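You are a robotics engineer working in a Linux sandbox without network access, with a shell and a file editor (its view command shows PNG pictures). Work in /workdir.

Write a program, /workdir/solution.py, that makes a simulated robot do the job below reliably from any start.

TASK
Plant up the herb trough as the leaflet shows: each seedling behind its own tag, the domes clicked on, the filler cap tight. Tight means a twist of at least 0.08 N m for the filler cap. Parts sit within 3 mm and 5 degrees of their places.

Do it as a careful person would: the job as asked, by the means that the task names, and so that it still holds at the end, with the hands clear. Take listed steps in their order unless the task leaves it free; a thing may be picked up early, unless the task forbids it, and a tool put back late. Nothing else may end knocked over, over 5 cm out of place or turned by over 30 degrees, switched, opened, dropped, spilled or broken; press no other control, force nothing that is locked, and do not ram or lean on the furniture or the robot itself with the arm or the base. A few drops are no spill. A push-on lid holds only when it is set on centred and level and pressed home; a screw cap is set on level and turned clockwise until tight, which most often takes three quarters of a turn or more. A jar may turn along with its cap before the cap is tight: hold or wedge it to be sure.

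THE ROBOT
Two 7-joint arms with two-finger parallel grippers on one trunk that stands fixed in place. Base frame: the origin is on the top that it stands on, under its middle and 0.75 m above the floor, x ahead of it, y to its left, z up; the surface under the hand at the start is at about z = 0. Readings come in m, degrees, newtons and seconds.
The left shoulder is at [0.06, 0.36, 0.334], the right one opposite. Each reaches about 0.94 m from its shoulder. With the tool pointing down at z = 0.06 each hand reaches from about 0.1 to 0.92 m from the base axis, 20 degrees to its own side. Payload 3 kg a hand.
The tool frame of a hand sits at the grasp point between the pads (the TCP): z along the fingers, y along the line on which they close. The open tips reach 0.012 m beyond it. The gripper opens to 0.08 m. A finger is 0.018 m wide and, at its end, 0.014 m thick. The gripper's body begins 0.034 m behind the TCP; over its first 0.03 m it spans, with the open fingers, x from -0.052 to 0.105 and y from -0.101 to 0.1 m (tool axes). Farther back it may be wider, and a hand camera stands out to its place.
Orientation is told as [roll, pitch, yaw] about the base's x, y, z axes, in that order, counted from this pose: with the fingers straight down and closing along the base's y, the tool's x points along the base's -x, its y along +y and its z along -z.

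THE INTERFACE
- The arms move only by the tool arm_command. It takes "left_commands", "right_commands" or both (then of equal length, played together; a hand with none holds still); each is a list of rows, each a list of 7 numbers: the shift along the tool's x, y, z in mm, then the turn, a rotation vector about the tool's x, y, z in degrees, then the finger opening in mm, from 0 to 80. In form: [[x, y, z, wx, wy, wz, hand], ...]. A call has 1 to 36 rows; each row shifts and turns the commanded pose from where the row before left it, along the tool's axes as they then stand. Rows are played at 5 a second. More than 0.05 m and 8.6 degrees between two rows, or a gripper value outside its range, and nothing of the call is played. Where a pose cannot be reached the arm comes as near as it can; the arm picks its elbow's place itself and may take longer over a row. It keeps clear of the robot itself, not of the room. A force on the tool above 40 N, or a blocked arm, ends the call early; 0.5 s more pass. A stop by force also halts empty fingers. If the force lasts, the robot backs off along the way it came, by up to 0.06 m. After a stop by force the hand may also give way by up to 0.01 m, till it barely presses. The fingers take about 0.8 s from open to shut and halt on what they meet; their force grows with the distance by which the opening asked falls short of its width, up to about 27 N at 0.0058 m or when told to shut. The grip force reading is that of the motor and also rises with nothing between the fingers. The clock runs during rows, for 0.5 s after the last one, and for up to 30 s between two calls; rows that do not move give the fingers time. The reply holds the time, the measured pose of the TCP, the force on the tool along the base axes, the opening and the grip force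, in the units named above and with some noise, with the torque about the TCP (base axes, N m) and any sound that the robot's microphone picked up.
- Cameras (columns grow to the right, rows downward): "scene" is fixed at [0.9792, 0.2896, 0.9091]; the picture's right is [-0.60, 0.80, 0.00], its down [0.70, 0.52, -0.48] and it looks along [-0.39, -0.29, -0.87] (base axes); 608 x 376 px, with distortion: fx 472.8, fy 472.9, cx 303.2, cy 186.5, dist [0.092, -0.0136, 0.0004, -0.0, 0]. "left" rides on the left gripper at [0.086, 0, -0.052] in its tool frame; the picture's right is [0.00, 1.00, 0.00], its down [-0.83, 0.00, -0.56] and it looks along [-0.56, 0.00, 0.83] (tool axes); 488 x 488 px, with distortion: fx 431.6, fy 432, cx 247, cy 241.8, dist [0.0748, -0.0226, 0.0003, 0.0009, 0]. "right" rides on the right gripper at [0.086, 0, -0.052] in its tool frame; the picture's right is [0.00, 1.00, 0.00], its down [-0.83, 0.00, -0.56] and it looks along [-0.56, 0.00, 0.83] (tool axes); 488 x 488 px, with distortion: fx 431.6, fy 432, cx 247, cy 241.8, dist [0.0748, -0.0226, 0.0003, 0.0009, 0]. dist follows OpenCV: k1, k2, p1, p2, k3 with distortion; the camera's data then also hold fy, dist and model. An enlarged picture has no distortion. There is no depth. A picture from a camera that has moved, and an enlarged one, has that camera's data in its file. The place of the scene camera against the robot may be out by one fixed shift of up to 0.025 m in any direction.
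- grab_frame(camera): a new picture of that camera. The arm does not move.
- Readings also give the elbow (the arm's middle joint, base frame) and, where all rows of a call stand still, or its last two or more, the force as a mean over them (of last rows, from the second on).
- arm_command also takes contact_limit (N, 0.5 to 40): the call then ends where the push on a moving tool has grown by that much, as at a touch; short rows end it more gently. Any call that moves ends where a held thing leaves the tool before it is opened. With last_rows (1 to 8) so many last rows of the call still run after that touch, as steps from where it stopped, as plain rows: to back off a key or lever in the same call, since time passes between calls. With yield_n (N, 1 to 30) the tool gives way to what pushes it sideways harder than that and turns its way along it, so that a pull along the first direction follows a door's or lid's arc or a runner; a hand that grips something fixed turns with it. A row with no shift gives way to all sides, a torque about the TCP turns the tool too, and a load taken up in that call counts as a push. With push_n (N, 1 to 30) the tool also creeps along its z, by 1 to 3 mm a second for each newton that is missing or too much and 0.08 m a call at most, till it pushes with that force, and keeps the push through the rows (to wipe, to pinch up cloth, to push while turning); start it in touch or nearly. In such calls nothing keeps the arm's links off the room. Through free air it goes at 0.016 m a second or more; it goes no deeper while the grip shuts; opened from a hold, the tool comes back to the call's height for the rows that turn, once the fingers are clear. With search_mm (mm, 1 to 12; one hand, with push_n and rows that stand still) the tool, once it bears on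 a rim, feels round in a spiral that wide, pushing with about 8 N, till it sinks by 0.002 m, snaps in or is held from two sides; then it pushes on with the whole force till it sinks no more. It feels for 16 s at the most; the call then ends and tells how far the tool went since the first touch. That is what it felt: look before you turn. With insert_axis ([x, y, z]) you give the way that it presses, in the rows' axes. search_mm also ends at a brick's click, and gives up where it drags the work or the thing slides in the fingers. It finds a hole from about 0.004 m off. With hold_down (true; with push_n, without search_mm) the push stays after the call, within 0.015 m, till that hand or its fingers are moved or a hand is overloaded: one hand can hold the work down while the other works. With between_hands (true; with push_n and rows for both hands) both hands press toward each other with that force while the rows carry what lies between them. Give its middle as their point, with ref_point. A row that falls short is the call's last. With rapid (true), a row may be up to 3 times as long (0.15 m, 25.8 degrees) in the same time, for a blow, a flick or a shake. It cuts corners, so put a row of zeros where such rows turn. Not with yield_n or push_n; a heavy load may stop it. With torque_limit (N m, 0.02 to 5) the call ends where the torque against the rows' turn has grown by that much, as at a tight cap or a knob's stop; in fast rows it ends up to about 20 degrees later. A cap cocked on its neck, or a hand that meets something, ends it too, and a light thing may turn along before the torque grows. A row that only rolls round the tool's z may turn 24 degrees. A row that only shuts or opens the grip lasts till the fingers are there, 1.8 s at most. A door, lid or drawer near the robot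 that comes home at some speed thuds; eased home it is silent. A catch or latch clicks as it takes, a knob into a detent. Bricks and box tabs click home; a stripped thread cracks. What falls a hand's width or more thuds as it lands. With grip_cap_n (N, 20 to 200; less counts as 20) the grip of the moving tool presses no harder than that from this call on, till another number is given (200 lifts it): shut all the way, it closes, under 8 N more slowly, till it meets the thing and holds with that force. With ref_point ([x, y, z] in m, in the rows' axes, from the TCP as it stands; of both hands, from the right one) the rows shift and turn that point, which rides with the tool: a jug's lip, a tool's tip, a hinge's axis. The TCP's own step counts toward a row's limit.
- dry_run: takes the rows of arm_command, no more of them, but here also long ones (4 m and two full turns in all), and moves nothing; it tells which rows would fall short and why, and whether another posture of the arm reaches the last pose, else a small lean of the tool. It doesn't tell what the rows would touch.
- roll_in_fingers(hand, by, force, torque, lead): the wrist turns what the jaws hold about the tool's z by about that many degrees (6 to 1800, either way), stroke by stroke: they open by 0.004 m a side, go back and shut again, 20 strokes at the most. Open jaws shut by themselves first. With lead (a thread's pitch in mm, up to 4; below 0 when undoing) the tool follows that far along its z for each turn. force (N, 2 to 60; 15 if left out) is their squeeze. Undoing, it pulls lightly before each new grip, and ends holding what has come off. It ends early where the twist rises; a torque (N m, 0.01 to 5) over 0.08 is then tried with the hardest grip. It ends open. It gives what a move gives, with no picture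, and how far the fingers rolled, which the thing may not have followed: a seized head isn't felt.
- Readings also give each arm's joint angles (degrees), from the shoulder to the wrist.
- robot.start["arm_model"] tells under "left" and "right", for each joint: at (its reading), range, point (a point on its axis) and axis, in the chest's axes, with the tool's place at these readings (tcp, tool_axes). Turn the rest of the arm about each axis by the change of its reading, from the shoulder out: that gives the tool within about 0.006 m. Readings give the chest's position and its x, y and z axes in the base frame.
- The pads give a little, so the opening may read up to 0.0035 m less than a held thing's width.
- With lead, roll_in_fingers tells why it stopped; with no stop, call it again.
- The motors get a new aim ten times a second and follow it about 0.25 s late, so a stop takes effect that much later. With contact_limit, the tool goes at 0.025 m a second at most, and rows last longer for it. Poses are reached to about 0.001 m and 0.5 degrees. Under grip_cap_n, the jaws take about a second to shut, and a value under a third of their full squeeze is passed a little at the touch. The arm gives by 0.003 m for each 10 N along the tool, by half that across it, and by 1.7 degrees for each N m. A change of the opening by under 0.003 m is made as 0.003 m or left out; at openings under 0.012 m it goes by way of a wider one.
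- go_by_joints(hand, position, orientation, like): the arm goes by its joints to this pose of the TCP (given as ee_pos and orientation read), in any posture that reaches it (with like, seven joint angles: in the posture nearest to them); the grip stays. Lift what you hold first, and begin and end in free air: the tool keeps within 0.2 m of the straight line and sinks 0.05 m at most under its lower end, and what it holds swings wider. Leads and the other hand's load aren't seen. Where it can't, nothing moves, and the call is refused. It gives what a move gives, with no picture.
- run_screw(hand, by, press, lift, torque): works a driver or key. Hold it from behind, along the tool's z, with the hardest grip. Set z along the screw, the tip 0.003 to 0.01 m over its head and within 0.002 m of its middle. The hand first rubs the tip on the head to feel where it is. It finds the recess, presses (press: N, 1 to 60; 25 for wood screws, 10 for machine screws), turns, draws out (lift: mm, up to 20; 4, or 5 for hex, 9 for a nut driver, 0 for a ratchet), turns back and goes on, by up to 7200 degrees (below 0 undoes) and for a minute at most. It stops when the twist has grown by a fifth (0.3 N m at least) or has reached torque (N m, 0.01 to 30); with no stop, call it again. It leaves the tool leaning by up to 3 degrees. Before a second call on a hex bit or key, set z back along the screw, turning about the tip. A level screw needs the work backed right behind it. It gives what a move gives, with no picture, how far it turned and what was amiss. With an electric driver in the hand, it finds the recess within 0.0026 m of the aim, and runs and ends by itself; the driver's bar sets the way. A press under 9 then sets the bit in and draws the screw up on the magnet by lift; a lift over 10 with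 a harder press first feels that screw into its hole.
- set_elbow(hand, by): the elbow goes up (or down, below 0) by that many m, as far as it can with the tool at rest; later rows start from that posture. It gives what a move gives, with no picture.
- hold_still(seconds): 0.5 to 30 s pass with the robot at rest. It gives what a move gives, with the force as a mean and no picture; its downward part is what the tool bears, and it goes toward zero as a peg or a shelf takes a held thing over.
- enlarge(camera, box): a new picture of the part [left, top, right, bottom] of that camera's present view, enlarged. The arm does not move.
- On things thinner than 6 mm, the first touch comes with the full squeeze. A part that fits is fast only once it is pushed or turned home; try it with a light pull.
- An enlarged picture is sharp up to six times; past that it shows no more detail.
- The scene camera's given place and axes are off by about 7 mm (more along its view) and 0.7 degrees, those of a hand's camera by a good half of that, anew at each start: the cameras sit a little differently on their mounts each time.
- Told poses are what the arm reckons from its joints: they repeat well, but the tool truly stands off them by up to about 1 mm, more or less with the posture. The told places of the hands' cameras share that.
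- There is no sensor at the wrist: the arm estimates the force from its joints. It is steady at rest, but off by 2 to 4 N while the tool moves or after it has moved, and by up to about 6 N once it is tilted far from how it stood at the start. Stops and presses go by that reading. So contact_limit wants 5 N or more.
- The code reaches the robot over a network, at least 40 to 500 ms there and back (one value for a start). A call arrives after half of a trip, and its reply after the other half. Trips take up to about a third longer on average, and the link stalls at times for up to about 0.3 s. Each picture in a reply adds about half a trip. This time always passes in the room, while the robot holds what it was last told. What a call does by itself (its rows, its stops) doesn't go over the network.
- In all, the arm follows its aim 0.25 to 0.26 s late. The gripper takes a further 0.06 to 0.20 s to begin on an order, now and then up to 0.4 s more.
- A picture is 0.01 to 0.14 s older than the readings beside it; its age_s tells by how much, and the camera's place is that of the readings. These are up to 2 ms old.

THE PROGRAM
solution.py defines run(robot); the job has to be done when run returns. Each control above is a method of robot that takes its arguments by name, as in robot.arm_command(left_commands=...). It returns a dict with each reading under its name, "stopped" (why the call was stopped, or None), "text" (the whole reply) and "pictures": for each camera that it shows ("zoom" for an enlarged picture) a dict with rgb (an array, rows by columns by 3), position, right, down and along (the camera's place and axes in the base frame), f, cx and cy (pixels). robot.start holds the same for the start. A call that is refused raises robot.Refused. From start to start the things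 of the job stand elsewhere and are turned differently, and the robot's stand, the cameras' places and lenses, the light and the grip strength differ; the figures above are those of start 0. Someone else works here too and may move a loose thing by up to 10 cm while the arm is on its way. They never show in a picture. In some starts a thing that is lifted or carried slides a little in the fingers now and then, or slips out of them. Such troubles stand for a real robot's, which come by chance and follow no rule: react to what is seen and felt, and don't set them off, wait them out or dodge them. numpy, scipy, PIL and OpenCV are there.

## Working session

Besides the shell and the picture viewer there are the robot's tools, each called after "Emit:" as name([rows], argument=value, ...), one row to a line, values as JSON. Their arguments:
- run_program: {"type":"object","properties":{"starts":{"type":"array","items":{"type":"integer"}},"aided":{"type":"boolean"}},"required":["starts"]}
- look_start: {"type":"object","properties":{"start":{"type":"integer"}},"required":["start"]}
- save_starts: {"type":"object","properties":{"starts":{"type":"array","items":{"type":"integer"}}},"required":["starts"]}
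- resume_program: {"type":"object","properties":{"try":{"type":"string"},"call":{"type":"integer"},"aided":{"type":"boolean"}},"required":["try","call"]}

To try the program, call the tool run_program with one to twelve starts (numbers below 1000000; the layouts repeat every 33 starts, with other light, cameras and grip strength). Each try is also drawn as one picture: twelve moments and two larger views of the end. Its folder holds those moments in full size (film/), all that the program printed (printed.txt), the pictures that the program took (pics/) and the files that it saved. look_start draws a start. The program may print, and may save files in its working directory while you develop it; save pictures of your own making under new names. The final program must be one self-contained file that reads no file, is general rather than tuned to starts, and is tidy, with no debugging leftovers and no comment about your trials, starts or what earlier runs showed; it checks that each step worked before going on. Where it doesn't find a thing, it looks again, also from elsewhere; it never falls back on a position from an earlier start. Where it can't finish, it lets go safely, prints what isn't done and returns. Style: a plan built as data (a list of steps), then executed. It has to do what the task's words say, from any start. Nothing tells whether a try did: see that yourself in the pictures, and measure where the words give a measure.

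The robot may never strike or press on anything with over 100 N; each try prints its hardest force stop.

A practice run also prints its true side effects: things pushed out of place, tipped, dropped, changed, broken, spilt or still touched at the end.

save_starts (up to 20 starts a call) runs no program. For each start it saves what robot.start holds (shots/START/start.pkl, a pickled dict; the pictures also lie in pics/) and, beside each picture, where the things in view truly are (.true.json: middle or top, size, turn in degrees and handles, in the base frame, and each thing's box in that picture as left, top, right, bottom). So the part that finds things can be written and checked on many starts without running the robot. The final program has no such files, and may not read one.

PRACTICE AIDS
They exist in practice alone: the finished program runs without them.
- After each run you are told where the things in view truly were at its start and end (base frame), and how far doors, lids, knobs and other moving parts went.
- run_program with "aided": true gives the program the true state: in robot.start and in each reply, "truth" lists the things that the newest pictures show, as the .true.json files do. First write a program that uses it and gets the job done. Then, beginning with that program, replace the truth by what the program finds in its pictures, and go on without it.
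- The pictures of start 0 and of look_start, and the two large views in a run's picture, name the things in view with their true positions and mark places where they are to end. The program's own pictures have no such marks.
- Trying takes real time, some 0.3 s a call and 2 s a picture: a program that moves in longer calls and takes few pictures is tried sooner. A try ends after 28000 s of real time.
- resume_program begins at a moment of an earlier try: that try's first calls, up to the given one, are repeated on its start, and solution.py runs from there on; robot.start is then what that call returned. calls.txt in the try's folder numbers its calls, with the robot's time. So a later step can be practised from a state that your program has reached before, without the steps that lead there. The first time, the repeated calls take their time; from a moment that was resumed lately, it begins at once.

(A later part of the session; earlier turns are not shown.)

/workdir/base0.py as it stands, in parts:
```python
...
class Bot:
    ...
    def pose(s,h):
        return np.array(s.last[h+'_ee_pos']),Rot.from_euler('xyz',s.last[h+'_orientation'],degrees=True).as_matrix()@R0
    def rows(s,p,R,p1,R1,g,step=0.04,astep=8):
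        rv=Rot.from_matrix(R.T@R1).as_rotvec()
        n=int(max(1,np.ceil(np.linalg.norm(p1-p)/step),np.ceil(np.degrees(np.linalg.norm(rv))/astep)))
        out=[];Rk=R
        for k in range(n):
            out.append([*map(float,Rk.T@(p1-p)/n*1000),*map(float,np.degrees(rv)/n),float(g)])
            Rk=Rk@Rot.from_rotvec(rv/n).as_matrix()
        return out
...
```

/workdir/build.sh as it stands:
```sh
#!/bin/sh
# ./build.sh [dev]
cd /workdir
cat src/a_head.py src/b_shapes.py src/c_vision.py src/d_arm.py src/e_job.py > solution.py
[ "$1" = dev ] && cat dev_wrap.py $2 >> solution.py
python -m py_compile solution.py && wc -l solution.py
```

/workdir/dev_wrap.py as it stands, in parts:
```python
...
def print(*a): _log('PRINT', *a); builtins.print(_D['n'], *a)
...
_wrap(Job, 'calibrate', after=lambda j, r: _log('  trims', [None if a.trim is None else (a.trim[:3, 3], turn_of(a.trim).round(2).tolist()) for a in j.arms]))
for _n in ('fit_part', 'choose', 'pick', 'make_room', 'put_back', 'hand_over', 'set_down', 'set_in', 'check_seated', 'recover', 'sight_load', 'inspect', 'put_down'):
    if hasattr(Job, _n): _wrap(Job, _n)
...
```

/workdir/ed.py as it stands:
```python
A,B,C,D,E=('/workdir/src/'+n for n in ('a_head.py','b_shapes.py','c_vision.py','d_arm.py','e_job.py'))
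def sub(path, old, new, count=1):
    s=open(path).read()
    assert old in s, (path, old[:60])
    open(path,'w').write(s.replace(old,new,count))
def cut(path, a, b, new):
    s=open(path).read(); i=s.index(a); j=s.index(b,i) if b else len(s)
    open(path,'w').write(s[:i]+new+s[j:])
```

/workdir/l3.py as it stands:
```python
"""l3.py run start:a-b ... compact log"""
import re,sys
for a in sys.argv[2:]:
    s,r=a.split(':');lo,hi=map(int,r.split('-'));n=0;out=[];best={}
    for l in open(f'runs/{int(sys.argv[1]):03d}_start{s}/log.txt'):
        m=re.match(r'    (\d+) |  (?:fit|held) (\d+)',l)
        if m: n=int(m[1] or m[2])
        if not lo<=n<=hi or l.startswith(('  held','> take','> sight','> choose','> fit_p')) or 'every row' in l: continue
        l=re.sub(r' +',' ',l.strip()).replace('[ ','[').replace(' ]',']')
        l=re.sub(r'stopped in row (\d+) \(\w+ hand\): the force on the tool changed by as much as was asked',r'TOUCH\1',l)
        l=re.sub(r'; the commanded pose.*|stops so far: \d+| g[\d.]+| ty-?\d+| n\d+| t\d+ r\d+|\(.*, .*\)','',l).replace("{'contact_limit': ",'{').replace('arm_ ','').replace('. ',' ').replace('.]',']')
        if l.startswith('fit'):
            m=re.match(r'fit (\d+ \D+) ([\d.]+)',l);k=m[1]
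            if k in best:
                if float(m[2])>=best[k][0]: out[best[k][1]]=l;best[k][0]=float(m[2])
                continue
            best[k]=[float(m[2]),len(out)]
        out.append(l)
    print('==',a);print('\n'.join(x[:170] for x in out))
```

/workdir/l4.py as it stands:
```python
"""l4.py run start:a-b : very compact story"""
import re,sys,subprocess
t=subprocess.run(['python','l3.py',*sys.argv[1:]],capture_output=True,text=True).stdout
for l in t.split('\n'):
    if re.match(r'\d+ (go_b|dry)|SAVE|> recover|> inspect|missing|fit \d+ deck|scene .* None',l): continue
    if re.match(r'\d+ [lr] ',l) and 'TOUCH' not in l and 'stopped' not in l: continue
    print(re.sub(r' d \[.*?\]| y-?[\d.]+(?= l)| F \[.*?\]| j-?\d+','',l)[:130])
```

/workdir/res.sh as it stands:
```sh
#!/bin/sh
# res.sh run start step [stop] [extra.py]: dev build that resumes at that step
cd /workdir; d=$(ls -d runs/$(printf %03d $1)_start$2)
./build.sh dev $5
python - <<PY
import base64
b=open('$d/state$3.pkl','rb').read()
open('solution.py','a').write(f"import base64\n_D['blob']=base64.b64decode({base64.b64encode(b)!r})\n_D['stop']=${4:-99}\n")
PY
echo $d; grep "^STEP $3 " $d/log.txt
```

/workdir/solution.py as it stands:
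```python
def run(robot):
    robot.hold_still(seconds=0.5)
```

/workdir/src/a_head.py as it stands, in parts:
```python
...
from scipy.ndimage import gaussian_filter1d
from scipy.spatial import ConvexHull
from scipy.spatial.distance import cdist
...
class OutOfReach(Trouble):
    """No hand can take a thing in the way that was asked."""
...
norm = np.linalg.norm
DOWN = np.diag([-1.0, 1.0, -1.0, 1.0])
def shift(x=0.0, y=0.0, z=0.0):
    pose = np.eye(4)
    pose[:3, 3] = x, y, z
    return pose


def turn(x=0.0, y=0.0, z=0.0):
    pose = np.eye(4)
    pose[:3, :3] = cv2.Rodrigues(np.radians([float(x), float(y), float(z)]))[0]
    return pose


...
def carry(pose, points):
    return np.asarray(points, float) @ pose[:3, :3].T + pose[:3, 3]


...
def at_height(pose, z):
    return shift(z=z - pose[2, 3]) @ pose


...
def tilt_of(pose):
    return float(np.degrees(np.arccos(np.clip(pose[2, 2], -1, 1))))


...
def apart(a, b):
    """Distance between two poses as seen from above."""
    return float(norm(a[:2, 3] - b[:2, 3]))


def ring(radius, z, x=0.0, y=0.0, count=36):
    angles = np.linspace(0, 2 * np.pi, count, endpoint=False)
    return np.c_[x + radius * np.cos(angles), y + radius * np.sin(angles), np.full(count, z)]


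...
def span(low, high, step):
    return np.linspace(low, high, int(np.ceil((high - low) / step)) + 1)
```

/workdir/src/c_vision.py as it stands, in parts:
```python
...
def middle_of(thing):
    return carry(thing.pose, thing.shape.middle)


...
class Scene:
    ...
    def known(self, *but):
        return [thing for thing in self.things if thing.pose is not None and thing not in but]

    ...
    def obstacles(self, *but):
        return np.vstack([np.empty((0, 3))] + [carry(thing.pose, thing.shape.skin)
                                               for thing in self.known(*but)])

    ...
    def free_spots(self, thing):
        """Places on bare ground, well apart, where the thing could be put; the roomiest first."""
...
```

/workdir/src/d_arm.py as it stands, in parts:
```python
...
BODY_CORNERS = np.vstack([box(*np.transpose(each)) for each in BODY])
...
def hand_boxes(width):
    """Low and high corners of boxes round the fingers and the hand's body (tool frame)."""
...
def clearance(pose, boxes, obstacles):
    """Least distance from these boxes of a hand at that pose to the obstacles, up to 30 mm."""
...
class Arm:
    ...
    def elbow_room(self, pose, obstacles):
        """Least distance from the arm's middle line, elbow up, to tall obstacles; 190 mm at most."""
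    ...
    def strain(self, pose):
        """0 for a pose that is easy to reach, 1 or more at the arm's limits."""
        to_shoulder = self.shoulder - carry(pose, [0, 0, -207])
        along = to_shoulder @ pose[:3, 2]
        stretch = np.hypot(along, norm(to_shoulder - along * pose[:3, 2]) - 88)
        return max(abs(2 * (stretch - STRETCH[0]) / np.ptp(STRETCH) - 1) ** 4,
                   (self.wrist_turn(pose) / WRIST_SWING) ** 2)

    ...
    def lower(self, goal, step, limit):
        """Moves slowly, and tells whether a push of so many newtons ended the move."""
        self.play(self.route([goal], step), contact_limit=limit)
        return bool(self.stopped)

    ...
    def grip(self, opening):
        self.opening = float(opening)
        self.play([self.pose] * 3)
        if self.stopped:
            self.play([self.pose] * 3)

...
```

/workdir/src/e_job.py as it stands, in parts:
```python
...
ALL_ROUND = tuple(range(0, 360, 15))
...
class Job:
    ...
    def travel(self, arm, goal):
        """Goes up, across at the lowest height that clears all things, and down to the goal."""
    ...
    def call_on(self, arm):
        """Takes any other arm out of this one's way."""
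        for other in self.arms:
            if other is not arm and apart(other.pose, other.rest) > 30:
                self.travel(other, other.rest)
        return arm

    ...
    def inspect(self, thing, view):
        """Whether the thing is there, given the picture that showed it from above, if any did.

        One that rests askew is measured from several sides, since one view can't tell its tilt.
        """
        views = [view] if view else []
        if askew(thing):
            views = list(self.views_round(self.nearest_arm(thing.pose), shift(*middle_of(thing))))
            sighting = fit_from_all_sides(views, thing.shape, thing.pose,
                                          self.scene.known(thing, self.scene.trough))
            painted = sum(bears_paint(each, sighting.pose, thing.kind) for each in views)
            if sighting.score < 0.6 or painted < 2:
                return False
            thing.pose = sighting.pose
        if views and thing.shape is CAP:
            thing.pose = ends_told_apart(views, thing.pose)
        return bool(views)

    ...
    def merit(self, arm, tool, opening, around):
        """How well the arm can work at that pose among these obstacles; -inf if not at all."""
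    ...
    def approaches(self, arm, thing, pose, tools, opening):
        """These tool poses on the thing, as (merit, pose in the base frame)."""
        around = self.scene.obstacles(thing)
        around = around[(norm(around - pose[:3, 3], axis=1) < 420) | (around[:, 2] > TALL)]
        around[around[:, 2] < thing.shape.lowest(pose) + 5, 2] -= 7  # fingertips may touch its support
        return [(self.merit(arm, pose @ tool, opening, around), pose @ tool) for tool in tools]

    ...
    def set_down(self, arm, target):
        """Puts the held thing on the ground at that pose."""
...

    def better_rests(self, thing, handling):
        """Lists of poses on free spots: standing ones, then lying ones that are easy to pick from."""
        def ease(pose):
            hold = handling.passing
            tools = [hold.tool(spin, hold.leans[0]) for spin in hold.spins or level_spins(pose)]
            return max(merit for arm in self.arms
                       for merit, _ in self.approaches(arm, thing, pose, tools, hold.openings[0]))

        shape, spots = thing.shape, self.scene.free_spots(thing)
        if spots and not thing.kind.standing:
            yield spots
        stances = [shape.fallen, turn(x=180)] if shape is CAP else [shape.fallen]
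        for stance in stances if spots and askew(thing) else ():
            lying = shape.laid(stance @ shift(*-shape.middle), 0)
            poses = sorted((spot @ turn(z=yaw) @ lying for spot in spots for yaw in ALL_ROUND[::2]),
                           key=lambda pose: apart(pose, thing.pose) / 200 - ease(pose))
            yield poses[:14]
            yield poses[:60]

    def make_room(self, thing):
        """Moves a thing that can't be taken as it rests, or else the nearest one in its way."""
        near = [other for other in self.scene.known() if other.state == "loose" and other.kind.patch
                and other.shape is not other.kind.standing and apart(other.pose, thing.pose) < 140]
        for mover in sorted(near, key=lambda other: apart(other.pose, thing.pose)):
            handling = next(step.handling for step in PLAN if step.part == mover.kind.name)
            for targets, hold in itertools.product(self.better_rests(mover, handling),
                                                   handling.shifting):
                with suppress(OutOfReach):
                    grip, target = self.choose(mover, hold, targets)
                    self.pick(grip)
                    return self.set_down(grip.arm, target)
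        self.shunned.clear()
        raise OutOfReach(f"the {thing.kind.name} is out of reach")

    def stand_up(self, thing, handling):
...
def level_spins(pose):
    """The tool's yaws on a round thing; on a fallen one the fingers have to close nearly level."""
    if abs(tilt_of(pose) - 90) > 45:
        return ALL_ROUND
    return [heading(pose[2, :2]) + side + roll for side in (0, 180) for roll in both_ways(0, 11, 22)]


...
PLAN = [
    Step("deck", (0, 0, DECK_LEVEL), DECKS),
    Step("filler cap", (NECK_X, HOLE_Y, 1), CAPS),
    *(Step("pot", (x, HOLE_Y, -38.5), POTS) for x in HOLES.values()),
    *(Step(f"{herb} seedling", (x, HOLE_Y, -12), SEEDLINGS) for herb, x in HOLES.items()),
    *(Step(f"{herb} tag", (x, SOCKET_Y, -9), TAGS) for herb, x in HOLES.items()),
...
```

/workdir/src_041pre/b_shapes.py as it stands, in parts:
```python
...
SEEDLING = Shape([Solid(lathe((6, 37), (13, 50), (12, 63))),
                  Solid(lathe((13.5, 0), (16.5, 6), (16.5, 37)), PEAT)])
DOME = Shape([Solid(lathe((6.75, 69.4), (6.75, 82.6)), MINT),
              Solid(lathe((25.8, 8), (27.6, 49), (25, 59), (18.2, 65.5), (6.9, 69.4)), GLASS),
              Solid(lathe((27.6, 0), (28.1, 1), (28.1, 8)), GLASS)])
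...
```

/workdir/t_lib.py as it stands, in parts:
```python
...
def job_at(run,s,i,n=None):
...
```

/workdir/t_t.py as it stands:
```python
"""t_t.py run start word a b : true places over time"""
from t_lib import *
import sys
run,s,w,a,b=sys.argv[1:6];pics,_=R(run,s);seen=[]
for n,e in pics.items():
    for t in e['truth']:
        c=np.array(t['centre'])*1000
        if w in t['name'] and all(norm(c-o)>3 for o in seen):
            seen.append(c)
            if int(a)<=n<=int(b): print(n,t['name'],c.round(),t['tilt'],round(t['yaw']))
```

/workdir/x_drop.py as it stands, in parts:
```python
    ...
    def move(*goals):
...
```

View /workdir/v/a.png

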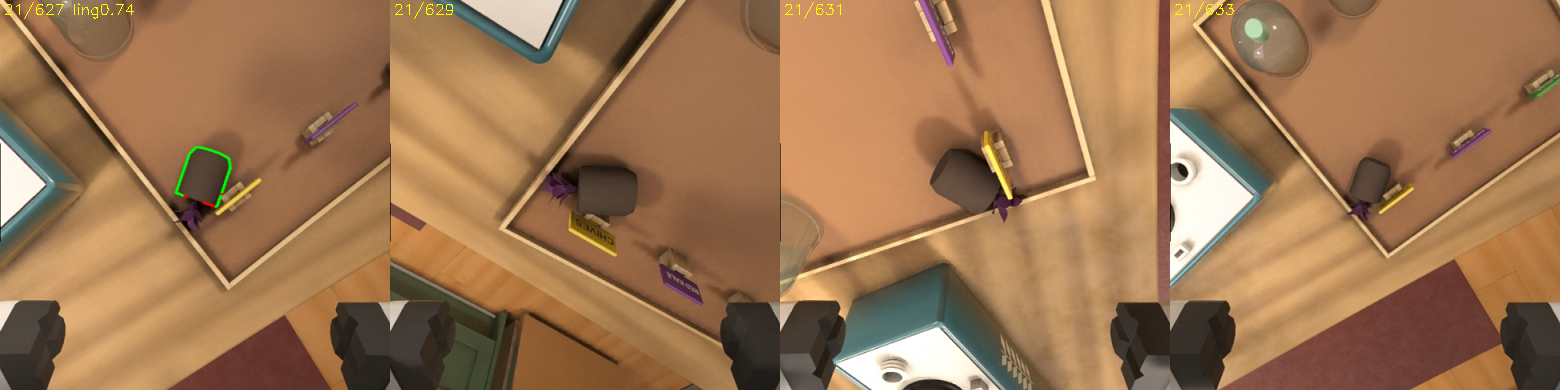

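```bash
cd /workdir && python - <<'E'
from ed import *
sub(E,"sighting.score < 0.6 or painted < 2","sighting.score < (0.65 if thing.shape is DOME else 0.45) or painted < 2")
sub(E,'''    def make_room(self, thing):''','''    def roll_clear(self, thing):
        """Rolls a fallen thing away from what it lies against, with shut fingertips on its top."""
        def room(way):
            tried = sum(apart(pose, shift(*top + 45 * way)) < 20 for pose in self.shunned)
            return sum(cdist(points + step * way, near).min(initial=50) for step in (8, 25)) - 20 * tried

        def ease(option):
            return min(self.merit(option[0], tool, 0, around) for tool in option[1:])

        points, around = carry(thing.pose, thing.shape.skin), self.scene.obstacles(thing)
        top = points[points[:, 2] > points[:, 2].max() - 1].mean(axis=0)
        near = around[norm(around - top, axis=1) < 130]
        way = max(ring(1, 0, count=16), key=room)
        arm, start, end = option = max((
            (arm, *(shift(*top + step * way) @ shift(z=12) @ turn(z=spin) @ DOWN for step in (-8, 45)))
            for arm in self.arms for spin in ALL_ROUND), key=ease)
        if tilt_of(thing.pose) < 70 or ease(option) == -np.inf:
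            raise OutOfReach(f"the {thing.kind.name} can't be rolled")
        self.shunned.append(end)
        arm.opening = 0.0
        self.travel(self.call_on(arm), shift(z=15) @ start)
        arm.lower(shift(z=-2.5 if thing.shape is SEEDLING else -12) @ start, 1.0, 5)
        arm.lower(at_height(end, arm.pose[2, 3]), 2.5, 9)
        arm.move(shift(z=60) @ arm.pose)
        thing.pose = shift(*20 * way) @ thing.pose

    def make_room(self, thing):''')
sub(E,'''                    return self.set_down(grip.arm, target)
''','''                    return self.set_down(grip.arm, target)
            with suppress(OutOfReach):
                return self.roll_clear(mover)
''')
E
sed -i "s/'inspect', 'put_down'/'inspect', 'roll_clear'/" dev_wrap.py; grep -n "SAVE\|PRINT" runs/041_start21/log.txt | sed -n '18,34p' | cut -c1-60 | tr '\n' ' '; echo; for s in 23 26; do grep  "SAVE\|PRINT" runs/041_start$s/log.txt | tail -12 | cut -c1-40 | tr '\n' ' '; echo; done; echo "_D['stop']=7" > x_e.py; ./res.sh 41 21 c617 7
```

```text
768:PRINT FAILED 5 770:SAVE c466 813:PRINT DEV DROP 6 0.55 815:PRINT chive seedling: dropped 827:SAVE c500 1002:SAVE c594 1035:PRINT DEV DROP 7 0.20 1037:PRINT red kale seedling: dropped 1049:SAVE c618 1423:PRINT red kale seedling: the red kale seedling is out o 1429:SAVE c782 1796:PRINT red kale seedling: the red kale seedling is out o 1802:SAVE c943 2169:PRINT red kale seedling: the red kale seedling is out o 2175:SAVE c1104 2552:PRINT red kale seedling: the red kale seedling is out o 2555:PRINT FAILED 7 
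SAVE c764 SAVE c826 PRINT DEV DROP 11 0.69 PRINT dome: dropped SAVE c847 PRINT dome: the dome is out of reach SAVE c868 SAVE c894 PRINT DEV DROP 12 0.28 PRINT dome: dropped SAVE c915 PRINT All done. 
SAVE c466 SAVE c534 PRINT DEV DROP 11 0.54 PRINT dome: dropped SAVE c553 PRINT dome: the dome is out of reach SAVE c569 SAVE c594 PRINT DEV DROP 12 0.38 PRINT dome: dropped SAVE c615 PRINT All done. 
1982 solution.py
runs/041_start21Traceback (most recent call last):
  File "<stdin>", line 2, in <module>
FileNotFoundError: [Errno 2] No such file or directory: 'runs/041_start21/statec617.pkl'
```

```bash
cd /workdir && ./res.sh 41 21 c618 7
```

```text
1982 solution.py
runs/041_start21
```

Emit:
resume_program(try="041_start21", call=618, aided=true)

```text
start 21: the program ran to its end; ended at 1958 s after 109 calls; force stops 0; side effects: herb basil on the floor; picture: runs/047_start21/film.png
truly, at the start (base frame, m): herb trough middle [0.513, -0.085, 0.031], turned 96.0 degrees; pot deck middle [0.46, -0.515, 0.024], turned 18.0 degrees; wick pot middle [0.651, -0.139, 0.027], turned -59.0 degrees; basil seedling middle [0.551, 0.232, 0.036], turned 90.0 degrees; basil tag middle [0.63, 0.317, 0.025], turned 90.0 degrees; wick pot middle [0.491, -0.355, 0.032], turned 84.0 degrees; chive seedling middle [0.55, 0.317, 0.038], turned 90.0 degrees; chive tag middle [0.631, 0.147, 0.025], turned 90.0 degrees; wick pot middle [0.209, -0.361, 0.027], turned 148.0 degrees; red kale seedling middle [0.551, 0.147, 0.035], turned 90.0 degrees; red kale tag middle [0.631, 0.232, 0.025], turned 90.0 degrees; filler cap middle [0.499, -0.287, 0.013], turned 84.0 degrees; clear dome middle [0.456, 0.146, 0.047], turned 90.0 degrees; clear dome middle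 [0.456, 0.231, 0.047], turned 90.0 degrees; clear dome middle [0.455, 0.316, 0.047], turned 90.0 degrees; parts tray middle [0.541, 0.232, 0.012], turned 90.0 degrees
truly, at the end (base frame, m): herb trough middle [0.513, -0.085, 0.031], turned 96.0 degrees; pot deck middle [0.513, -0.085, 0.067], turned 96.0 degrees; wick pot middle [0.515, -0.176, 0.048], turned -24.0 degrees; basil seedling middle [0.738, -0.093, -0.733], turned 66.0 degrees; wick pot middle [0.508, -0.106, 0.048], turned 136.0 degrees; chive seedling middle [0.507, -0.105, 0.081], turned 141.0 degrees; chive tag middle [0.631, 0.146, 0.025], turned 90.0 degrees; wick pot middle [0.5, -0.036, 0.048], turned 155.0 degrees; red kale seedling middle [0.5, -0.036, 0.078], turned -1.0 degrees; filler cap middle [0.499, -0.287, 0.013], turned 84.0 degrees; clear dome middle [0.456, 0.145, 0.047], turned 90.0 degrees; clear dome middle [0.456, 0.23, 0.047], turned 90.0 degrees; clear dome middle [0.455, 0.316, 0.047], turned 90.0 degrees; herb trough leaflet middle [0.209, -0.044, 0.133], turned 77.0 degrees; parts tray middle [0.541, 0.231, 0.012], turned 90.0 degrees; orange walking shorts middle [0.309, 0.612, 0.028], its own corners (two of the hem, then the upper outer ends) [[0.275, 0.639, 0.001], [0.273, 0.544, 0.001], [0.257, 0.533, 0.044], [0.248, 0.661, 0.011]], the middle of its top edge [0.291, 0.53, 0.051], 22% lying open
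CRASH SystemError: dev stop
```

```bash
cd /workdir && python l3.py 47 21:618-720 | grep -v "^[0-9]* [lr] [0-9]* \[.*w80\|dry" | head -50 | cut -c1-130; ./res.sh 41 26 c553 11
```

```text
== 21:618-720
619 r 5 [531.4 -12.1 235.9] [-0.1 34 36.3] F [-2.5 -1.4 0.5] w79.6 j19
scene trough [513.4 -85.6 0.8] y96.1 l[-0.1 0]
scene deck [513.4 -85.5 60.8] y96.1 l[-0.1 0]
scene leaflet [206.5 -50 -0.1] y-103.3 l[-0.5 0]
scene filler cap [498.9 -287.1 4.9] y-12.9 l[0.1 0.2]
scene pot [500 -36.3 22.3] y96.0 l[0 -0]
scene pot [507.7 -105.9 22.4] y95.9 l[-0.2 -0]
scene pot [514.8 -176.4 22.5] y96.0 l[-0.1 -0.1]
scene dome [456.5 144.2 3.9] y-47.6 l[0.2 -0.2]
scene dome [455.5 229.3 3.8] y30.1 l[0.1 -0.3]
scene dome [454.1 315.9 3.2] y3.7 l[0.7 0.9]
scene chive seedling [507.5 -106.4 48.9] y96.1 l[0 -0]
scene basil tag [630.1 317.2 6] y90.6 l[0.1 0.9]
scene chive tag [631.2 146.3 6] y90.7 l[-0.1 0.9]
scene red kale tag [630.2 231.1 6] y90.5 l[-0.4 0.2]
missing ['basil seedling', 'red kale seedling']
621 r 9 [438.5 -80 323.4] [0 14.1 36.3] F [-1.3 0.4 0.2] w79.6 j21
scene red kale seedling [593.2 150.6 24.6] y31.6 l[76.2 47.4]
missing ['basil seedling']
623 r 20 [398.4 -558.4 361.1] [0 0.3 0.2] F [-1.4 1.8 1.2] w79.6 j-16
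missing ['basil seedling']
> inspect red kale seedling
fit 627 basil seedling 0.74 1.00 [594 152 21.5] y4.1 l[75.1 48.9] d [-0.3 -0.2 -2.4] ERR [1.2 -2.4 0.7] tt90
> make_room red kale seedling
> roll_clear red kale seedling
634 l 15 [612.2 141 65.6] [0.4 0.2 0] F [-1.1 -1.3 1.1] w0.0 j1
635 l 19 {5} [612.1 139.3 49.2] [-0.3 0.4 0] F [-1 -0.9 3.8] w0.0 j1
636 l 21 {9} [574.2 101.1 48.4] [0 -0.1 -0.1] F [-0.1 -0.1 1.2] w0.0 j1
637 l 4 [573.5 100.7 108.2] [0 -0.1 0] F [-1 0.9 1.6] w0.0 j2
missing ['basil seedling']
> inspect red kale seedling
fit 641 basil seedling 0.73 1.00 [593.4 150.6 21.9] y9.3 l[73.8 52.1] d [-0 -0 0] ERR [0.6 -2.2 0.7] tt90
> make_room red kale seedling
> roll_clear red kale seedling
648 l 18 [612.7 134.5 65] [-0.1 0.2 14.8] F [-0.6 -1.7 3.2] w0.0 j2
649 l 19 {5} [613.6 134 48.7] [-0.1 0.2 14.8] F [-0.2 -2.1 5.5] w0.0 j2
650 l 22 {9} [558 133.3 47.6] [-0.1 0.2 14.8] F [-1.4 -0.1 2.5] w0.0 j2
651 l 4 [558.5 133.4 108.1] [-0.1 0.2 14.8] F [-0.8 -1.7 0.3] w0.0 j3
scene red kale seedling [585.6 160.8 25.5] y-6.4 l[78.5 48.7]
missing ['basil seedling']
> inspect red kale seedling
fit 655 basil seedling 0.72 1.00 [585.7 160.9 22.5] y-31.8 l[77.3 47.8] d [-0 -0 -0.1] ERR [1.3 -2.9 0.1] tt90
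> pick left red kale seedling at8 lean105
663 l 14 [585.8 160.8 81] [-0.3 -14.3 -58.4] F [-2.2 -2.5 2.4] w46.0 j20
fit 664 basil seedling 0.68 1.00 [584.8 162.1 22.7] y-58.4 l[76.6 47.3] d [-0.9 1.2 0.1] ERR [0.4 -1.7 0.7] tt90
665 l 2 [584.2 163.5 79.8] [0.2 -14.8 -58.5] F [-1.1 -1.8 1.2] w46.0 j21
666 l 8 {8} [588.6 156.8 50.6] [-0.1 -15.1 -58.4] F [-1.2 -0.3 2.2] w46.0 j19
fit 667 basil seedling 0.69 1.00 [585.1 161.8 20] y-60.1 l[72.4 45.4] d [0.1 -0.1 -0.2] ERR [0.8 -1.8 0.5] tt90
668 l 6 {8} [591.5 150.9 27] [-0.4 -18.2 -58] F [-0.1 -1.3 2.5] w46.0 j22
1982 solution.py
runs/041_start26
```

Emit:
resume_program(try="041_start26", call=553, aided=true)

```text
start 26: the program ran to its end; ended at 1564 s after 84 calls; force stops 0; side effects: none; picture: runs/048_start26/film.png
truly, at the start (base frame, m): herb trough middle [0.525, -0.067, 0.031], turned 88.0 degrees; pot deck middle [0.5, -0.483, 0.025], turned 21.0 degrees; wick pot middle [0.636, -0.346, 0.032], turned 93.0 degrees; basil seedling middle [0.562, 0.261, 0.036], turned 81.0 degrees; basil tag middle [0.655, 0.332, 0.025], turned 81.0 degrees; wick pot middle [0.546, -0.35, 0.032], turned 93.0 degrees; chive seedling middle [0.56, 0.338, 0.038], turned -21.0 degrees; chive tag middle [0.627, 0.164, 0.025], turned 81.0 degrees; wick pot middle [0.438, -0.299, 0.032], turned 58.0 degrees; red kale seedling middle [0.548, 0.177, 0.035], turned 81.0 degrees; red kale tag middle [0.641, 0.248, 0.025], turned 81.0 degrees; filler cap middle [0.526, -0.271, 0.013], turned -57.0 degrees; clear dome middle [0.455, 0.193, 0.047], turned 81.0 degrees; clear dome middle [0.468, 0.277, 0.047], turned 81.0 degrees; clear dome middle [0.482, 0.361, 0.047], turned 81.0 degrees; parts tray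 middle [0.552, 0.263, 0.012], turned 81.0 degrees
truly, at the end (base frame, m): herb trough middle [0.525, -0.067, 0.031], turned 88.0 degrees; pot deck middle [0.525, -0.067, 0.067], turned 88.0 degrees; wick pot middle [0.518, -0.017, 0.048], turned 104.0 degrees; basil seedling middle [0.514, -0.156, 0.079], turned -81.0 degrees; basil tag middle [0.655, 0.332, 0.025], turned 81.0 degrees; wick pot middle [0.516, -0.087, 0.048], turned 112.0 degrees; chive seedling middle [0.516, -0.086, 0.081], turned -39.0 degrees; chive tag middle [0.627, 0.164, 0.025], turned 81.0 degrees; wick pot middle [0.514, -0.156, 0.048], turned 94.0 degrees; red kale seedling middle [0.518, -0.018, 0.078], turned -133.0 degrees; red kale tag middle [0.641, 0.248, 0.025], turned 81.0 degrees; filler cap middle [0.527, -0.271, 0.013], turned -57.0 degrees; clear dome middle [0.37, -0.033, 0.029], turned -5.0 degrees; clear dome middle [0.514, -0.156, 0.105], turned 55.0 degrees; clear dome middle [0.482, 0.361, 0.047], turned 81.0 degrees; parts tray middle [0.548, -0.386, 0.007], turned 93.0 degrees
604 dome: the dome is out of reach
CRASH SystemError: dev stop
```

```bash
cd /workdir && python l3.py 48 26:556-720 | grep -v "^[0-9]* [lr] [0-9]* \[.*w\(80\|79\)\|dry\|^missing" | head -36 | cut -c1-130; ./res.sh 41 23 c847 11
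```

```text
== 26:556-720
> inspect dome
562 go_b r 0 {'hand': 'right', 'position': [0.4694254174591125, -0.08357280766433971, 0.1645059219687204], 'orientation': [-0.0315
fit 559 dome 0.80 1.00 [434.6 -91.5 31.7] y163.8 l[-91 13.2] d [-0.4 -1.2 1.9] ERR [-0.4 -0.7 1.3] tt90
> make_room dome
> roll_clear dome
568 l 36 [444.4 -85.1 85.1] [-0.1 -0.1 -164.8] F [0 0.7 1.1] w0.0 j14
569 l 27 {5} [445.4 -85.4 68.5] [-0.1 -0.1 -164.8] F [0.5 -0.5 0.4] w0.0 j13 TOUCH21
570 l 23 {9} [389.8 -86 68.6] [-0.1 -0.1 -164.8] F [-0.7 -0.2 0.7] w0.0 j14
571 l 4 [389.9 -86.1 128.6] [-0.1 -0.1 -164.8] F [-0.3 0 -1] w0.0 j18
572 l 36 [397.7 557.4 362] [0 -0.1 0.3] F [1.1 -0.9 -0.2] w0.0 j-9
573 go_b r 0 {'hand': 'right', 'position': [0.3985, -0.5578, 0.3618], 'orientation': [-0.09999999999999996, 0.09999999999999377, -
> inspect dome
576 go_b r 0 {'hand': 'right', 'position': [0.44802898767518917, -0.06725337331160144, 0.24404089427852751], 'orientation': [-0.17
fit 578 dome 0.85 1.00 [428.3 -91.8 29.8] y-154.8 l[-90 7] d [-2.3 -1.3 -2.1] ERR [-0.5 -0.6 0.6] tt90
> make_room dome
> roll_clear dome
586 l 28 [436.6 -77.3 82.1] [0 0 -30] F [-1.5 -0.3 0.7] w0.0 j25
587 l 26 {5} [437.9 -77.2 68.1] [-0.1 0 -30] F [-0.8 -0.4 2.9] w0.0 j24 TOUCH19
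588 l 22 {9} [385.1 -58.1 69.2] [0 -0.2 -30.1] F [-0.8 -2.1 3.2] w0.0 j24
589 l 4 [385.7 -57.3 127.6] [-0.1 0 -30] F [0.6 -0.3 -0.9] w0.0 j30
590 l 26 [399.4 556.3 361.9] [0 -0.2 -0.2] F [-1.2 0.2 0.2] w0.0 j-12
scene dome [367.4 -72.3 29.1] y177.9 l[-96.2 5.6]
> inspect dome
599 go_b r 0 {'hand': 'right', 'position': [0.4017325490356083, -0.062176679924527786, 0.16233934852471643], 'orientation': [-0.21
fit 596 dome 0.89 1.00 [366.6 -75 28.8] y172.4 l[-89.6 7.2] d [0.1 -0 -0.4] ERR [-0.1 -0.9 -0.1] tt90
> make_room dome
> roll_clear dome
PRINT dome: the dome is out of reach
> recover
fit 607 deck 1.00 0.67 [525.1 -67.2 60.5] y87.9 l[-0.1 0] d [0.1 0.3 0.1] ERR [0.1 -0.2 0.5] tt0
SAVE c607
> inspect dome
> pick left dome at72 lean0
613 l 27 [468.7 276.6 139.4] [-0.3 0.4 -96.6] F [1.4 0.8 0.7] w33.6 j13
fit 614 dome 0.97 1.00 [468.4 277.4 4.8] y-96.2 l[-0.1 0.1] d [-0 -0 0] ERR [0.5 0.5 -0.9] tt0
1982 solution.py
runs/041_start23
```

Emit:
resume_program(try="041_start23", call=847, aided=true)

```text
start 23: the program ran to its end; ended at 2703 s after 78 calls; force stops 0; side effects: none; picture: runs/049_start23/film.png
truly, at the start (base frame, m): herb trough middle [0.503, -0.065, 0.031], turned 97.0 degrees; pot deck middle [0.466, -0.524, 0.022], turned 25.0 degrees; wick pot middle [0.699, -0.204, 0.027], turned -81.0 degrees; basil seedling middle [0.554, 0.248, 0.036], turned 85.0 degrees; basil tag middle [0.641, 0.326, 0.025], turned 85.0 degrees; wick pot middle [0.483, -0.341, 0.032], turned 87.0 degrees; chive seedling middle [0.574, 0.343, 0.038], turned -173.0 degrees; chive tag middle [0.626, 0.157, 0.025], turned 85.0 degrees; wick pot middle [0.565, -0.316, 0.032], turned -168.0 degrees; red kale seedling middle [0.547, 0.164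, 0.035], turned 85.0 degrees; red kale tag middle [0.634, 0.241, 0.025], turned 85.0 degrees; filler cap middle [0.487, -0.272, 0.013], turned 87.0 degrees; clear dome middle [0.452, 0.172, 0.047], turned 85.0 degrees; clear dome middle [0.459, 0.257, 0.047], turned 85.0 degrees; clear dome middle [0.467, 0.341, 0.047], turned 85.0 degrees; parts tray middle [0.544, 0.249, 0.012], turned 85.0 degrees
truly, at the end (base frame, m): herb trough middle [0.503, -0.065, 0.031], turned 97.0 degrees; pot deck middle [0.502, -0.065, 0.067], turned 97.0 degrees; wick pot middle [0.505, -0.155, 0.048], turned -59.0 degrees; basil seedling middle [0.483, 0.096, 0.017], turned 88.0 degrees; basil tag middle [0.641, 0.326, 0.025], turned 85.0 degrees; wick pot middle [0.488, -0.016, 0.048], turned 144.0 degrees; chive seedling middle [0.497, -0.087, 0.081], turned 18.0 degrees; chive tag middle [0.626, 0.157, 0.025], turned 85.0 degrees; wick pot middle [0.497, -0.087, 0.048], turned -151.0 degrees; red kale seedling middle [0.488, -0.015, 0.078], turned 133.0 degrees; red kale tag middle [0.634, 0.241, 0.025], turned 85.0 degrees; filler cap middle [0.487, -0.272, 0.013], turned 87.0 degrees; clear dome middle [0.373, -0.047, 0.028], turned 151.0 degrees; clear dome middle [0.505, -0.155, 0.105], turned 69.0 degrees; clear dome middle [0.467, 0.341, 0.047], turned 85.0 degrees; parts tray middle [0.481, -0.377, 0.007], turned 87.0 degrees
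895 dome: the dome is out of reach
CRASH SystemError: dev stop
```

```bash
cd /workdir && python l3.py 49 23:850-920 | grep -v "^[0-9]* [lr] [0-9]* \[.*w\(80\|79\)\|dry\|^missing" | head -30 | cut -c1-130
```

```text
== 23:850-920
scene dome [358.4 -20.9 57.3] y139.9 l[-93.7 79.7]
> inspect dome
860 go_b r 0 {'hand': 'right', 'position': [0.4123047782132803, -0.022369075393871826, 0.17190680897487914], 'orientation': [0.182
fit 857 dome 0.90 1.00 [354.6 -19.1 49.8] y143.4 l[-88.3 81.5] d [-0.7 -0.5 -5.8] ERR [-1.2 0.2 0.1] tt120
> make_room dome
> roll_clear dome
866 r 24 [365.5 -1.5 99.3] [0.2 0.1 150.1] F [-1.3 1 2] w0.0 j3
867 r 26 {5} [365.9 -0.9 85.8] [0.3 0.1 150] F [-2.3 -0.2 2.4] w0.0 j3 TOUCH18
868 r 22 {9} [365.5 -54.2 85.4] [0 -0.4 150.1] F [-1.3 3 0.1] w0.0 j3
869 r 4 [365.4 -54.8 145.3] [0 -0.4 150] F [-1.6 0.2 -1.8] w0.0 j4
scene dome [360.9 -53.1 31.9] y149.7 l[-78.6 49.6]
> inspect dome
fit 873 dome 0.91 1.00 [360.8 -53.6 29.5] y143.3 l[-76.3 47.9] d [0.1 -0 -0.4] ERR [-0.3 -0.7 0.5] tt90
> make_room dome
> roll_clear dome
880 r 25 [371.1 -26.4 84.9] [0.1 0.2 150.2] F [0.6 -1 0.5] w0.0 j12
881 r 29 {5} [371.6 -26.8 68] [0.1 0.1 150.2] F [-2.5 -0.5 4.1] w0.0 j11 TOUCH20
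882 r 22 {9} [371.4 -79.9 67.7] [0.1 0.1 150.2] F [-2.4 -1.7 8.1] w0.0 j11
883 r 4 [371.3 -80.1 127.5] [0.1 0.2 150.2] F [-1.8 2 -1.2] w0.0 j16
scene dome [352.3 -82.7 29.9] y-163.8 l[-79.2 44.6]
> inspect dome
890 go_b r 0 {'hand': 'right', 'position': [0.4033756418846101, -0.07783821879341755, 0.16751603244041288], 'orientation': [-0.152
fit 887 dome 0.93 1.00 [352.5 -82.9 29.5] y-166.1 l[-79.1 44.4] d [0 -0 0] ERR [-0.3 0.1 1] tt90
> make_room dome
> roll_clear dome
PRINT dome: the dome is out of reach
> recover
897 go_b r 0 {'hand': 'right', 'position': [0.3699, -0.0488, 0.328], 'orientation': [-0.10000000000000014, 20.200000000000003, 59.
fit 899 deck 1.00 0.68 [502.3 -65.4 60.4] y97.2 l[0.1 -0] d [0.2 -0 0] ERR [0.3 -0.4 0.4] tt0
```

```bash
cd /workdir && ls runs/048_start26/state* runs/049_start23/state* && cat > t_why.py <<'E'
from t_lib import *
import sys
def why(job,thing,hold,pose=None,op=0,top=6):
    pose=thing.pose if pose is None else pose;rows=[]
    for arm,lean in itertools.product(job.arms,hold.leans):
        for spin in hold.spins or level_spins(pose):
            tool=pose@hold.tool(spin,lean);tilt=tilt_of(tool@DOWN)
            if tilt>80: continue
            rooms=[(min(clearance(p,hand_boxes(hold.openings[op]),carry(o.pose,o.shape.skin)) for p in (tool, tool @ shift(z=-25), tool @ shift(z=-55), shift(z=40) @ tool)),o.kind.name) for o in job.scene.known(thing)]
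            r=min(rooms);er=arm.elbow_room(tool,job.scene.obstacles(thing))
            rows.append((min(r[0],(er-76)/3,(1.3-arm.strain(tool))*30),f"   {arm.side} at{hold.at[2]} lean{lean} strain{arm.strain(tool):.2f} tilt{tilt:.0f} low{carry(tool, BODY_CORNERS)[:, 2].min():.0f} room{r[0]:.1f} {r[1]} er{er:.0f}"))
    for _,t in sorted(rows,reverse=True)[:top]: print(t)
if __name__=='__main__':
    run,s,c,nm=sys.argv[1:5];job=job_at(run,s,c)
    thing=max([t for t in job.scene.known() if t.kind.name==nm and t.state=='loose'],key=lambda t:tilt_of(t.pose));h=[p for p in PLAN if p.part==nm][0].handling
    print(middle_of(thing),tilt_of(thing.pose),job.scene.leaflet.pose[:3,3],[p[:2,3].round().tolist() for p in job.scene.free_spots(thing)])
    for hold in [h.passing]+list(h.shifting): why(job,thing,hold,top=3)
E
python t_why.py 48 26 c607 dome; python t_why.py 49 23 c899 dome
```

```text
runs/048_start26/state11.pkl
runs/048_start26/state12.pkl
runs/048_start26/statec553.pkl
runs/048_start26/statec607.pkl
runs/049_start23/state11.pkl
runs/049_start23/state12.pkl
runs/049_start23/statec847.pkl
runs/049_start23/statec899.pkl
[369.89 -33.87  28.9 ] 89.87414721280454 [226.96 -71.48  -0.02] [[520.0, -460.0], [560.0, -400.0], [620.0, -360.0], [440.0, -360.0], [500.0, -380.0], [620.0, -300.0], [540.0, 180.0], [440.0, -300.0], [380.0, 100.0], [380.0, 40.0], [380.0, -20.0], [560.0, -340.0], [580.0, 340.0], [380.0, -140.0], [560.0, 240.0], [380.0, -200.0], [640.0, -140.0], [640.0, -80.0], [640.0, -20.0], [640.0, 40.0], [500.0, -320.0]]
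   right at22 lean-90 strain0.01 tilt11 low45 room-9.6 trough er103
   left at22 lean-90 strain1.39 tilt11 low45 room-9.6 trough er117
   right at22 lean-105 strain0.06 tilt19 low38 room-11.4 leaflet er86
   right at72 lean88 strain1.30 tilt11 low45 room-11.6 trough er112
   left at72 lean88 strain0.00 tilt11 low45 room-11.6 trough er120
   right at72 lean-88 strain0.00 tilt11 low45 room-11.6 trough er112
   right at75 lean-100 strain0.01 tilt15 low41 room-11.3 trough er101
   left at75 lean-100 strain1.41 tilt15 low41 room-11.3 trough er117
   right at75 lean100 strain1.28 tilt15 low41 room-11.3 trough er101
[372.69 -46.93  29.01] 90.75302096081363 [220.68 -47.89  -0.02] [[440.0, -460.0], [480.0, -420.0], [380.0, -360.0], [580.0, -360.0], [680.0, -80.0], [440.0, -380.0], [660.0, 20.0], [380.0, -280.0], [580.0, -300.0], [660.0, -140.0], [520.0, -360.0], [660.0, -200.0], [640.0, -40.0], [540.0, 180.0], [380.0, -180.0], [420.0, -320.0], [620.0, 60.0], [560.0, 280.0], [380.0, -20.0], [620.0, -100.0], [580.0, 220.0], [380.0, 80.0], [400.0, -120.0], [600.0, 0.0]]
   right at22 lean-120 strain0.21 tilt36 low7 room-7.3 leaflet er67
   left at22 lean-120 strain1.05 tilt36 low7 room-7.3 leaflet er78
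   right at22 lean-105 strain0.14 tilt18 low39 room-10.8 trough er77
   right at72 lean75 strain0.97 tilt19 low36 room-10.3 red kale seedling er86
   right at72 lean-75 strain0.05 tilt19 low37 room-10.3 red kale seedling er86
   left at72 lean75 strain0.03 tilt19 low36 room-10.3 red kale seedling er65
   right at75 lean100 strain0.99 tilt9 low61 room-11.9 deck er79
   right at75 lean-100 strain0.04 tilt9 low54 room-11.9 deck er79
   left at75 lean100 strain0.03 tilt9 low61 room-11.9 deck er74
```

```bash
cd /workdir && python - <<'E'
from ed import *
sub(A,"from scipy.spatial import ConvexHull","from scipy.spatial import ConvexHull, KDTree")
cut(E,"    def better_rests(self","        shape, spots = thing.shape",'''    def ease(self, thing, pose, hold):
        """How well the thing could be taken in that hold if it lay at that pose."""
        tools = [hold.tool(spin, hold.leans[0]) for spin in hold.spins or level_spins(pose)]
        return max(merit for arm in self.arms
                   for merit, _ in self.approaches(arm, thing, pose, tools, hold.openings[0]))

    def better_rests(self, thing, hold):
        """Lists of poses on free spots: standing ones, then lying ones that suit that hold."""
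''')
sub(E,"apart(pose, thing.pose) / 200 - ease(pose))","apart(pose, thing.pose) / 200 - self.ease(thing, pose, hold))")
sub(E,"self.better_rests(mover, handling),","self.better_rests(mover, handling.passing),")
sub(E,"return self.roll_clear(mover)","return self.coax(mover, self.way_out(mover, handling.passing))")
cut(E,"    def roll_clear(self","    def make_room(",'''    def way_out(self, thing, hold):
        """The direction of the shortest free way to where a fallen thing could be taken."""
        points, around = carry(thing.pose, thing.shape.skin), KDTree(self.scene.obstacles(thing))
        ways = sorted(ring(1, 0, count=24), key=lambda way: abs(way @ thing.pose[:3, 2]))
        for distance, way in itertools.product((25, 50, 90, 140, 200), ways):
            goal = shift(*distance * way) @ thing.pose
            if (tilt_of(thing.pose) > 70 and all(apart(goal, other) > 12 for other in self.shunned)
                    and all(around.query(points + step * way)[0].min() > 3
                            for step in span(10, distance, 15))
                    and self.ease(thing, goal, hold) > -np.inf):
                self.shunned.append(goal)
                return way
        raise OutOfReach(f"the {thing.kind.name} can't be rolled clear")

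    def coax(self, thing, way):
        """Rolls or drags a fallen thing a little that way, with the shut fingertips on its top."""
        def worth(option):
            return min(self.merit(option[0], tool, 0, around) for tool in option[1:])

        points, around = carry(thing.pose, thing.shape.skin), self.scene.obstacles(thing)
        top = points[points[:, 2] > points[:, 2].max() - 1].mean(axis=0) + (0, 0, 12)
        options = [(arm, *(shift(*top + step * way) @ turn(z=spin) @ DOWN for step in (-8, 45)))
                   for arm in self.arms for spin in ALL_ROUND]
        arm, start, end = best = max(options, key=worth)
        if worth(best) == -np.inf:
            raise OutOfReach(f"the {thing.kind.name} is out of reach")
        arm.opening = 0.0
        self.travel(self.call_on(arm), shift(z=15) @ start)
        arm.lower(shift(z=-2.5 if thing.shape is SEEDLING else -12) @ start, 1.0, 5)
        arm.lower(at_height(end, arm.pose[2, 3] - 0.6), 2.5, 9)
        arm.move(shift(z=60) @ arm.pose)
        thing.pose = shift(*20 * way) @ thing.pose

''')
E
sed -i "s/'roll_clear'/'coax'/" dev_wrap.py; cat > x_e.py <<'E'
_b = Job.bother
Job.bother = lambda j, t: -tilt_of(t.pose) if t.pose is not None else -200
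E
./res.sh 41 26 c553 11 x_e.py
```

```text
1991 solution.py
runs/041_start26
```

Emit:
resume_program(try="041_start26", call=553, aided=true)

```text
start 26: the program ran to its end; ended at 1306 s after 26 calls; force stops 0; side effects: none; picture: runs/050_start26/film.png
truly, at the start (base frame, m): herb trough middle [0.525, -0.067, 0.031], turned 88.0 degrees; pot deck middle [0.5, -0.483, 0.025], turned 21.0 degrees; wick pot middle [0.636, -0.346, 0.032], turned 93.0 degrees; basil seedling middle [0.562, 0.261, 0.036], turned 81.0 degrees; basil tag middle [0.655, 0.332, 0.025], turned 81.0 degrees; wick pot middle [0.546, -0.35, 0.032], turned 93.0 degrees; chive seedling middle [0.56, 0.338, 0.038], turned -21.0 degrees; chive tag middle [0.627, 0.164, 0.025], turned 81.0 degrees; wick pot middle [0.438, -0.299, 0.032], turned 58.0 degrees; red kale seedling middle [0.548, 0.177, 0.035], turned 81.0 degrees; red kale tag middle [0.641, 0.248, 0.025], turned 81.0 degrees; filler cap middle [0.526, -0.271, 0.013], turned -57.0 degrees; clear dome middle [0.455, 0.193, 0.047], turned 81.0 degrees; clear dome middle [0.468, 0.277, 0.047], turned 81.0 degrees; clear dome middle [0.482, 0.361, 0.047], turned 81.0 degrees; parts tray middle [0.552, 0.263, 0.012], turned 81.0 degrees
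truly, at the end (base frame, m): herb trough middle [0.525, -0.067, 0.031], turned 88.0 degrees; pot deck middle [0.525, -0.067, 0.067], turned 88.0 degrees; wick pot middle [0.518, -0.018, 0.048], turned 104.0 degrees; basil seedling middle [0.515, -0.157, 0.079], turned -80.0 degrees; basil tag middle [0.655, 0.332, 0.025], turned 81.0 degrees; wick pot middle [0.516, -0.087, 0.048], turned 112.0 degrees; chive seedling middle [0.516, -0.086, 0.081], turned -39.0 degrees; chive tag middle [0.627, 0.164, 0.025], turned 81.0 degrees; wick pot middle [0.514, -0.158, 0.048], turned 95.0 degrees; red kale seedling middle [0.518, -0.018, 0.078], turned -133.0 degrees; red kale tag middle [0.641, 0.248, 0.025], turned 81.0 degrees; filler cap middle [0.527, -0.271, 0.013], turned -57.0 degrees; clear dome middle [0.441, -0.05, 0.029], turned 172.0 degrees; clear dome middle [0.468, 0.277, 0.047], turned 81.0 degrees; clear dome middle [0.514, -0.158, 0.105], turned 92.0 degrees; parts tray middle [0.548, -0.386, 0.007], turned 93.0 degrees
CRASH SystemError: dev stop
```

```bash
cd /workdir && python t_t.py 50 26 dome 553 2000; python l4.py 50 26:553-1500 | grep -v "^fit\|^scene" | head -40; ./res.sh 41 23 c847 11 x_e.py
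```

```text
556 clear dome [441. -50.  29.] 90 172
556 clear dome [468. 277.  47.] 0 81
556 clear dome [482. 361.  47.] 0 81
567 clear dome [482. 361.  92.] 0 81
570 clear dome [ 516. -159.  183.] 0 92
572 clear dome [ 515. -158.  163.] 1 92
579 clear dome [ 514. -158.  105.] 0 92
== 26:553-1500
> pick left dome at72 lean0
> set_in left dome
> check_seated left dome dome
STEP 12 dome call 579
Traceback (most recent call last):
File "solution.py", line 1988, in run
try: _resume
~~~~~~~^^^^^^^^^^^^^^^^^^^^^^^^^^^
File "solution.py", line 1986, in _resume
print
~~~~~~~~~~~~~~~~~~~^^^^^^^^^^^^^^^^^^^^^^^^^^^^^^
File "solution.py", line 1974, in _carry2
if i > _D.get
^^^^^^^^^^^^^^^^^^^^^^^^^^^^^
SystemError: dev stop


1991 solution.py
runs/041_start23
```

```bash
cd /workdir && cat > x_e.py <<'E'
Job.bother = lambda j, t: apart(t.pose, j.scene.deck.pose) / 10 - tilt_of(t.pose) if t.pose is not None else -200
E
./res.sh 41 26 c553 11 x_e.py
```

```text
1990 solution.py
runs/041_start26
```

Emit:
resume_program(try="041_start26", call=553, aided=true)

```text
start 26: the program ran to its end; ended at 2442 s after 299 calls; force stops 0; side effects: none; picture: runs/051_start26/film.png
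truly, at the start (base frame, m): herb trough middle [0.525, -0.067, 0.031], turned 88.0 degrees; pot deck middle [0.5, -0.483, 0.025], turned 21.0 degrees; wick pot middle [0.636, -0.346, 0.032], turned 93.0 degrees; basil seedling middle [0.562, 0.261, 0.036], turned 81.0 degrees; basil tag middle [0.655, 0.332, 0.025], turned 81.0 degrees; wick pot middle [0.546, -0.35, 0.032], turned 93.0 degrees; chive seedling middle [0.56, 0.338, 0.038], turned -21.0 degrees; chive tag middle [0.627, 0.164, 0.025], turned 81.0 degrees; wick pot middle [0.438, -0.299, 0.032], turned 58.0 degrees; red kale seedling middle [0.548, 0.177, 0.035], turned 81.0 degrees; red kale tag middle [0.641, 0.248, 0.025], turned 81.0 degrees; filler cap middle [0.526, -0.271, 0.013], turned -57.0 degrees; clear dome middle [0.455, 0.193, 0.047], turned 81.0 degrees; clear dome middle [0.468, 0.277, 0.047], turned 81.0 degrees; clear dome middle [0.482, 0.361, 0.047], turned 81.0 degrees; parts tray middle [0.552, 0.263, 0.012], turned 81.0 degrees
truly, at the end (base frame, m): herb trough middle [0.525, -0.067, 0.031], turned 88.0 degrees; pot deck middle [0.525, -0.067, 0.067], turned 88.0 degrees; wick pot middle [0.518, -0.017, 0.048], turned 104.0 degrees; basil seedling middle [0.514, -0.156, 0.079], turned -80.0 degrees; basil tag middle [0.655, 0.332, 0.025], turned 81.0 degrees; wick pot middle [0.516, -0.087, 0.048], turned 112.0 degrees; chive seedling middle [0.516, -0.086, 0.081], turned -39.0 degrees; chive tag middle [0.627, 0.164, 0.025], turned 81.0 degrees; wick pot middle [0.513, -0.157, 0.048], turned 95.0 degrees; red kale seedling middle [0.518, -0.018, 0.078], turned -133.0 degrees; red kale tag middle [0.641, 0.248, 0.025], turned 81.0 degrees; filler cap middle [0.527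, -0.271, 0.013], turned -57.0 degrees; clear dome middle [0.513, -0.157, 0.105], turned -9.0 degrees; clear dome middle [0.468, 0.277, 0.047], turned 81.0 degrees; clear dome middle [0.482, 0.361, 0.047], turned 81.0 degrees; herb trough leaflet middle [0.232, -0.077, 0.133], turned 94.0 degrees
656 dome: the dome is out of reach
760 dome: the dome is out of reach
CRASH SystemError: dev stop
```

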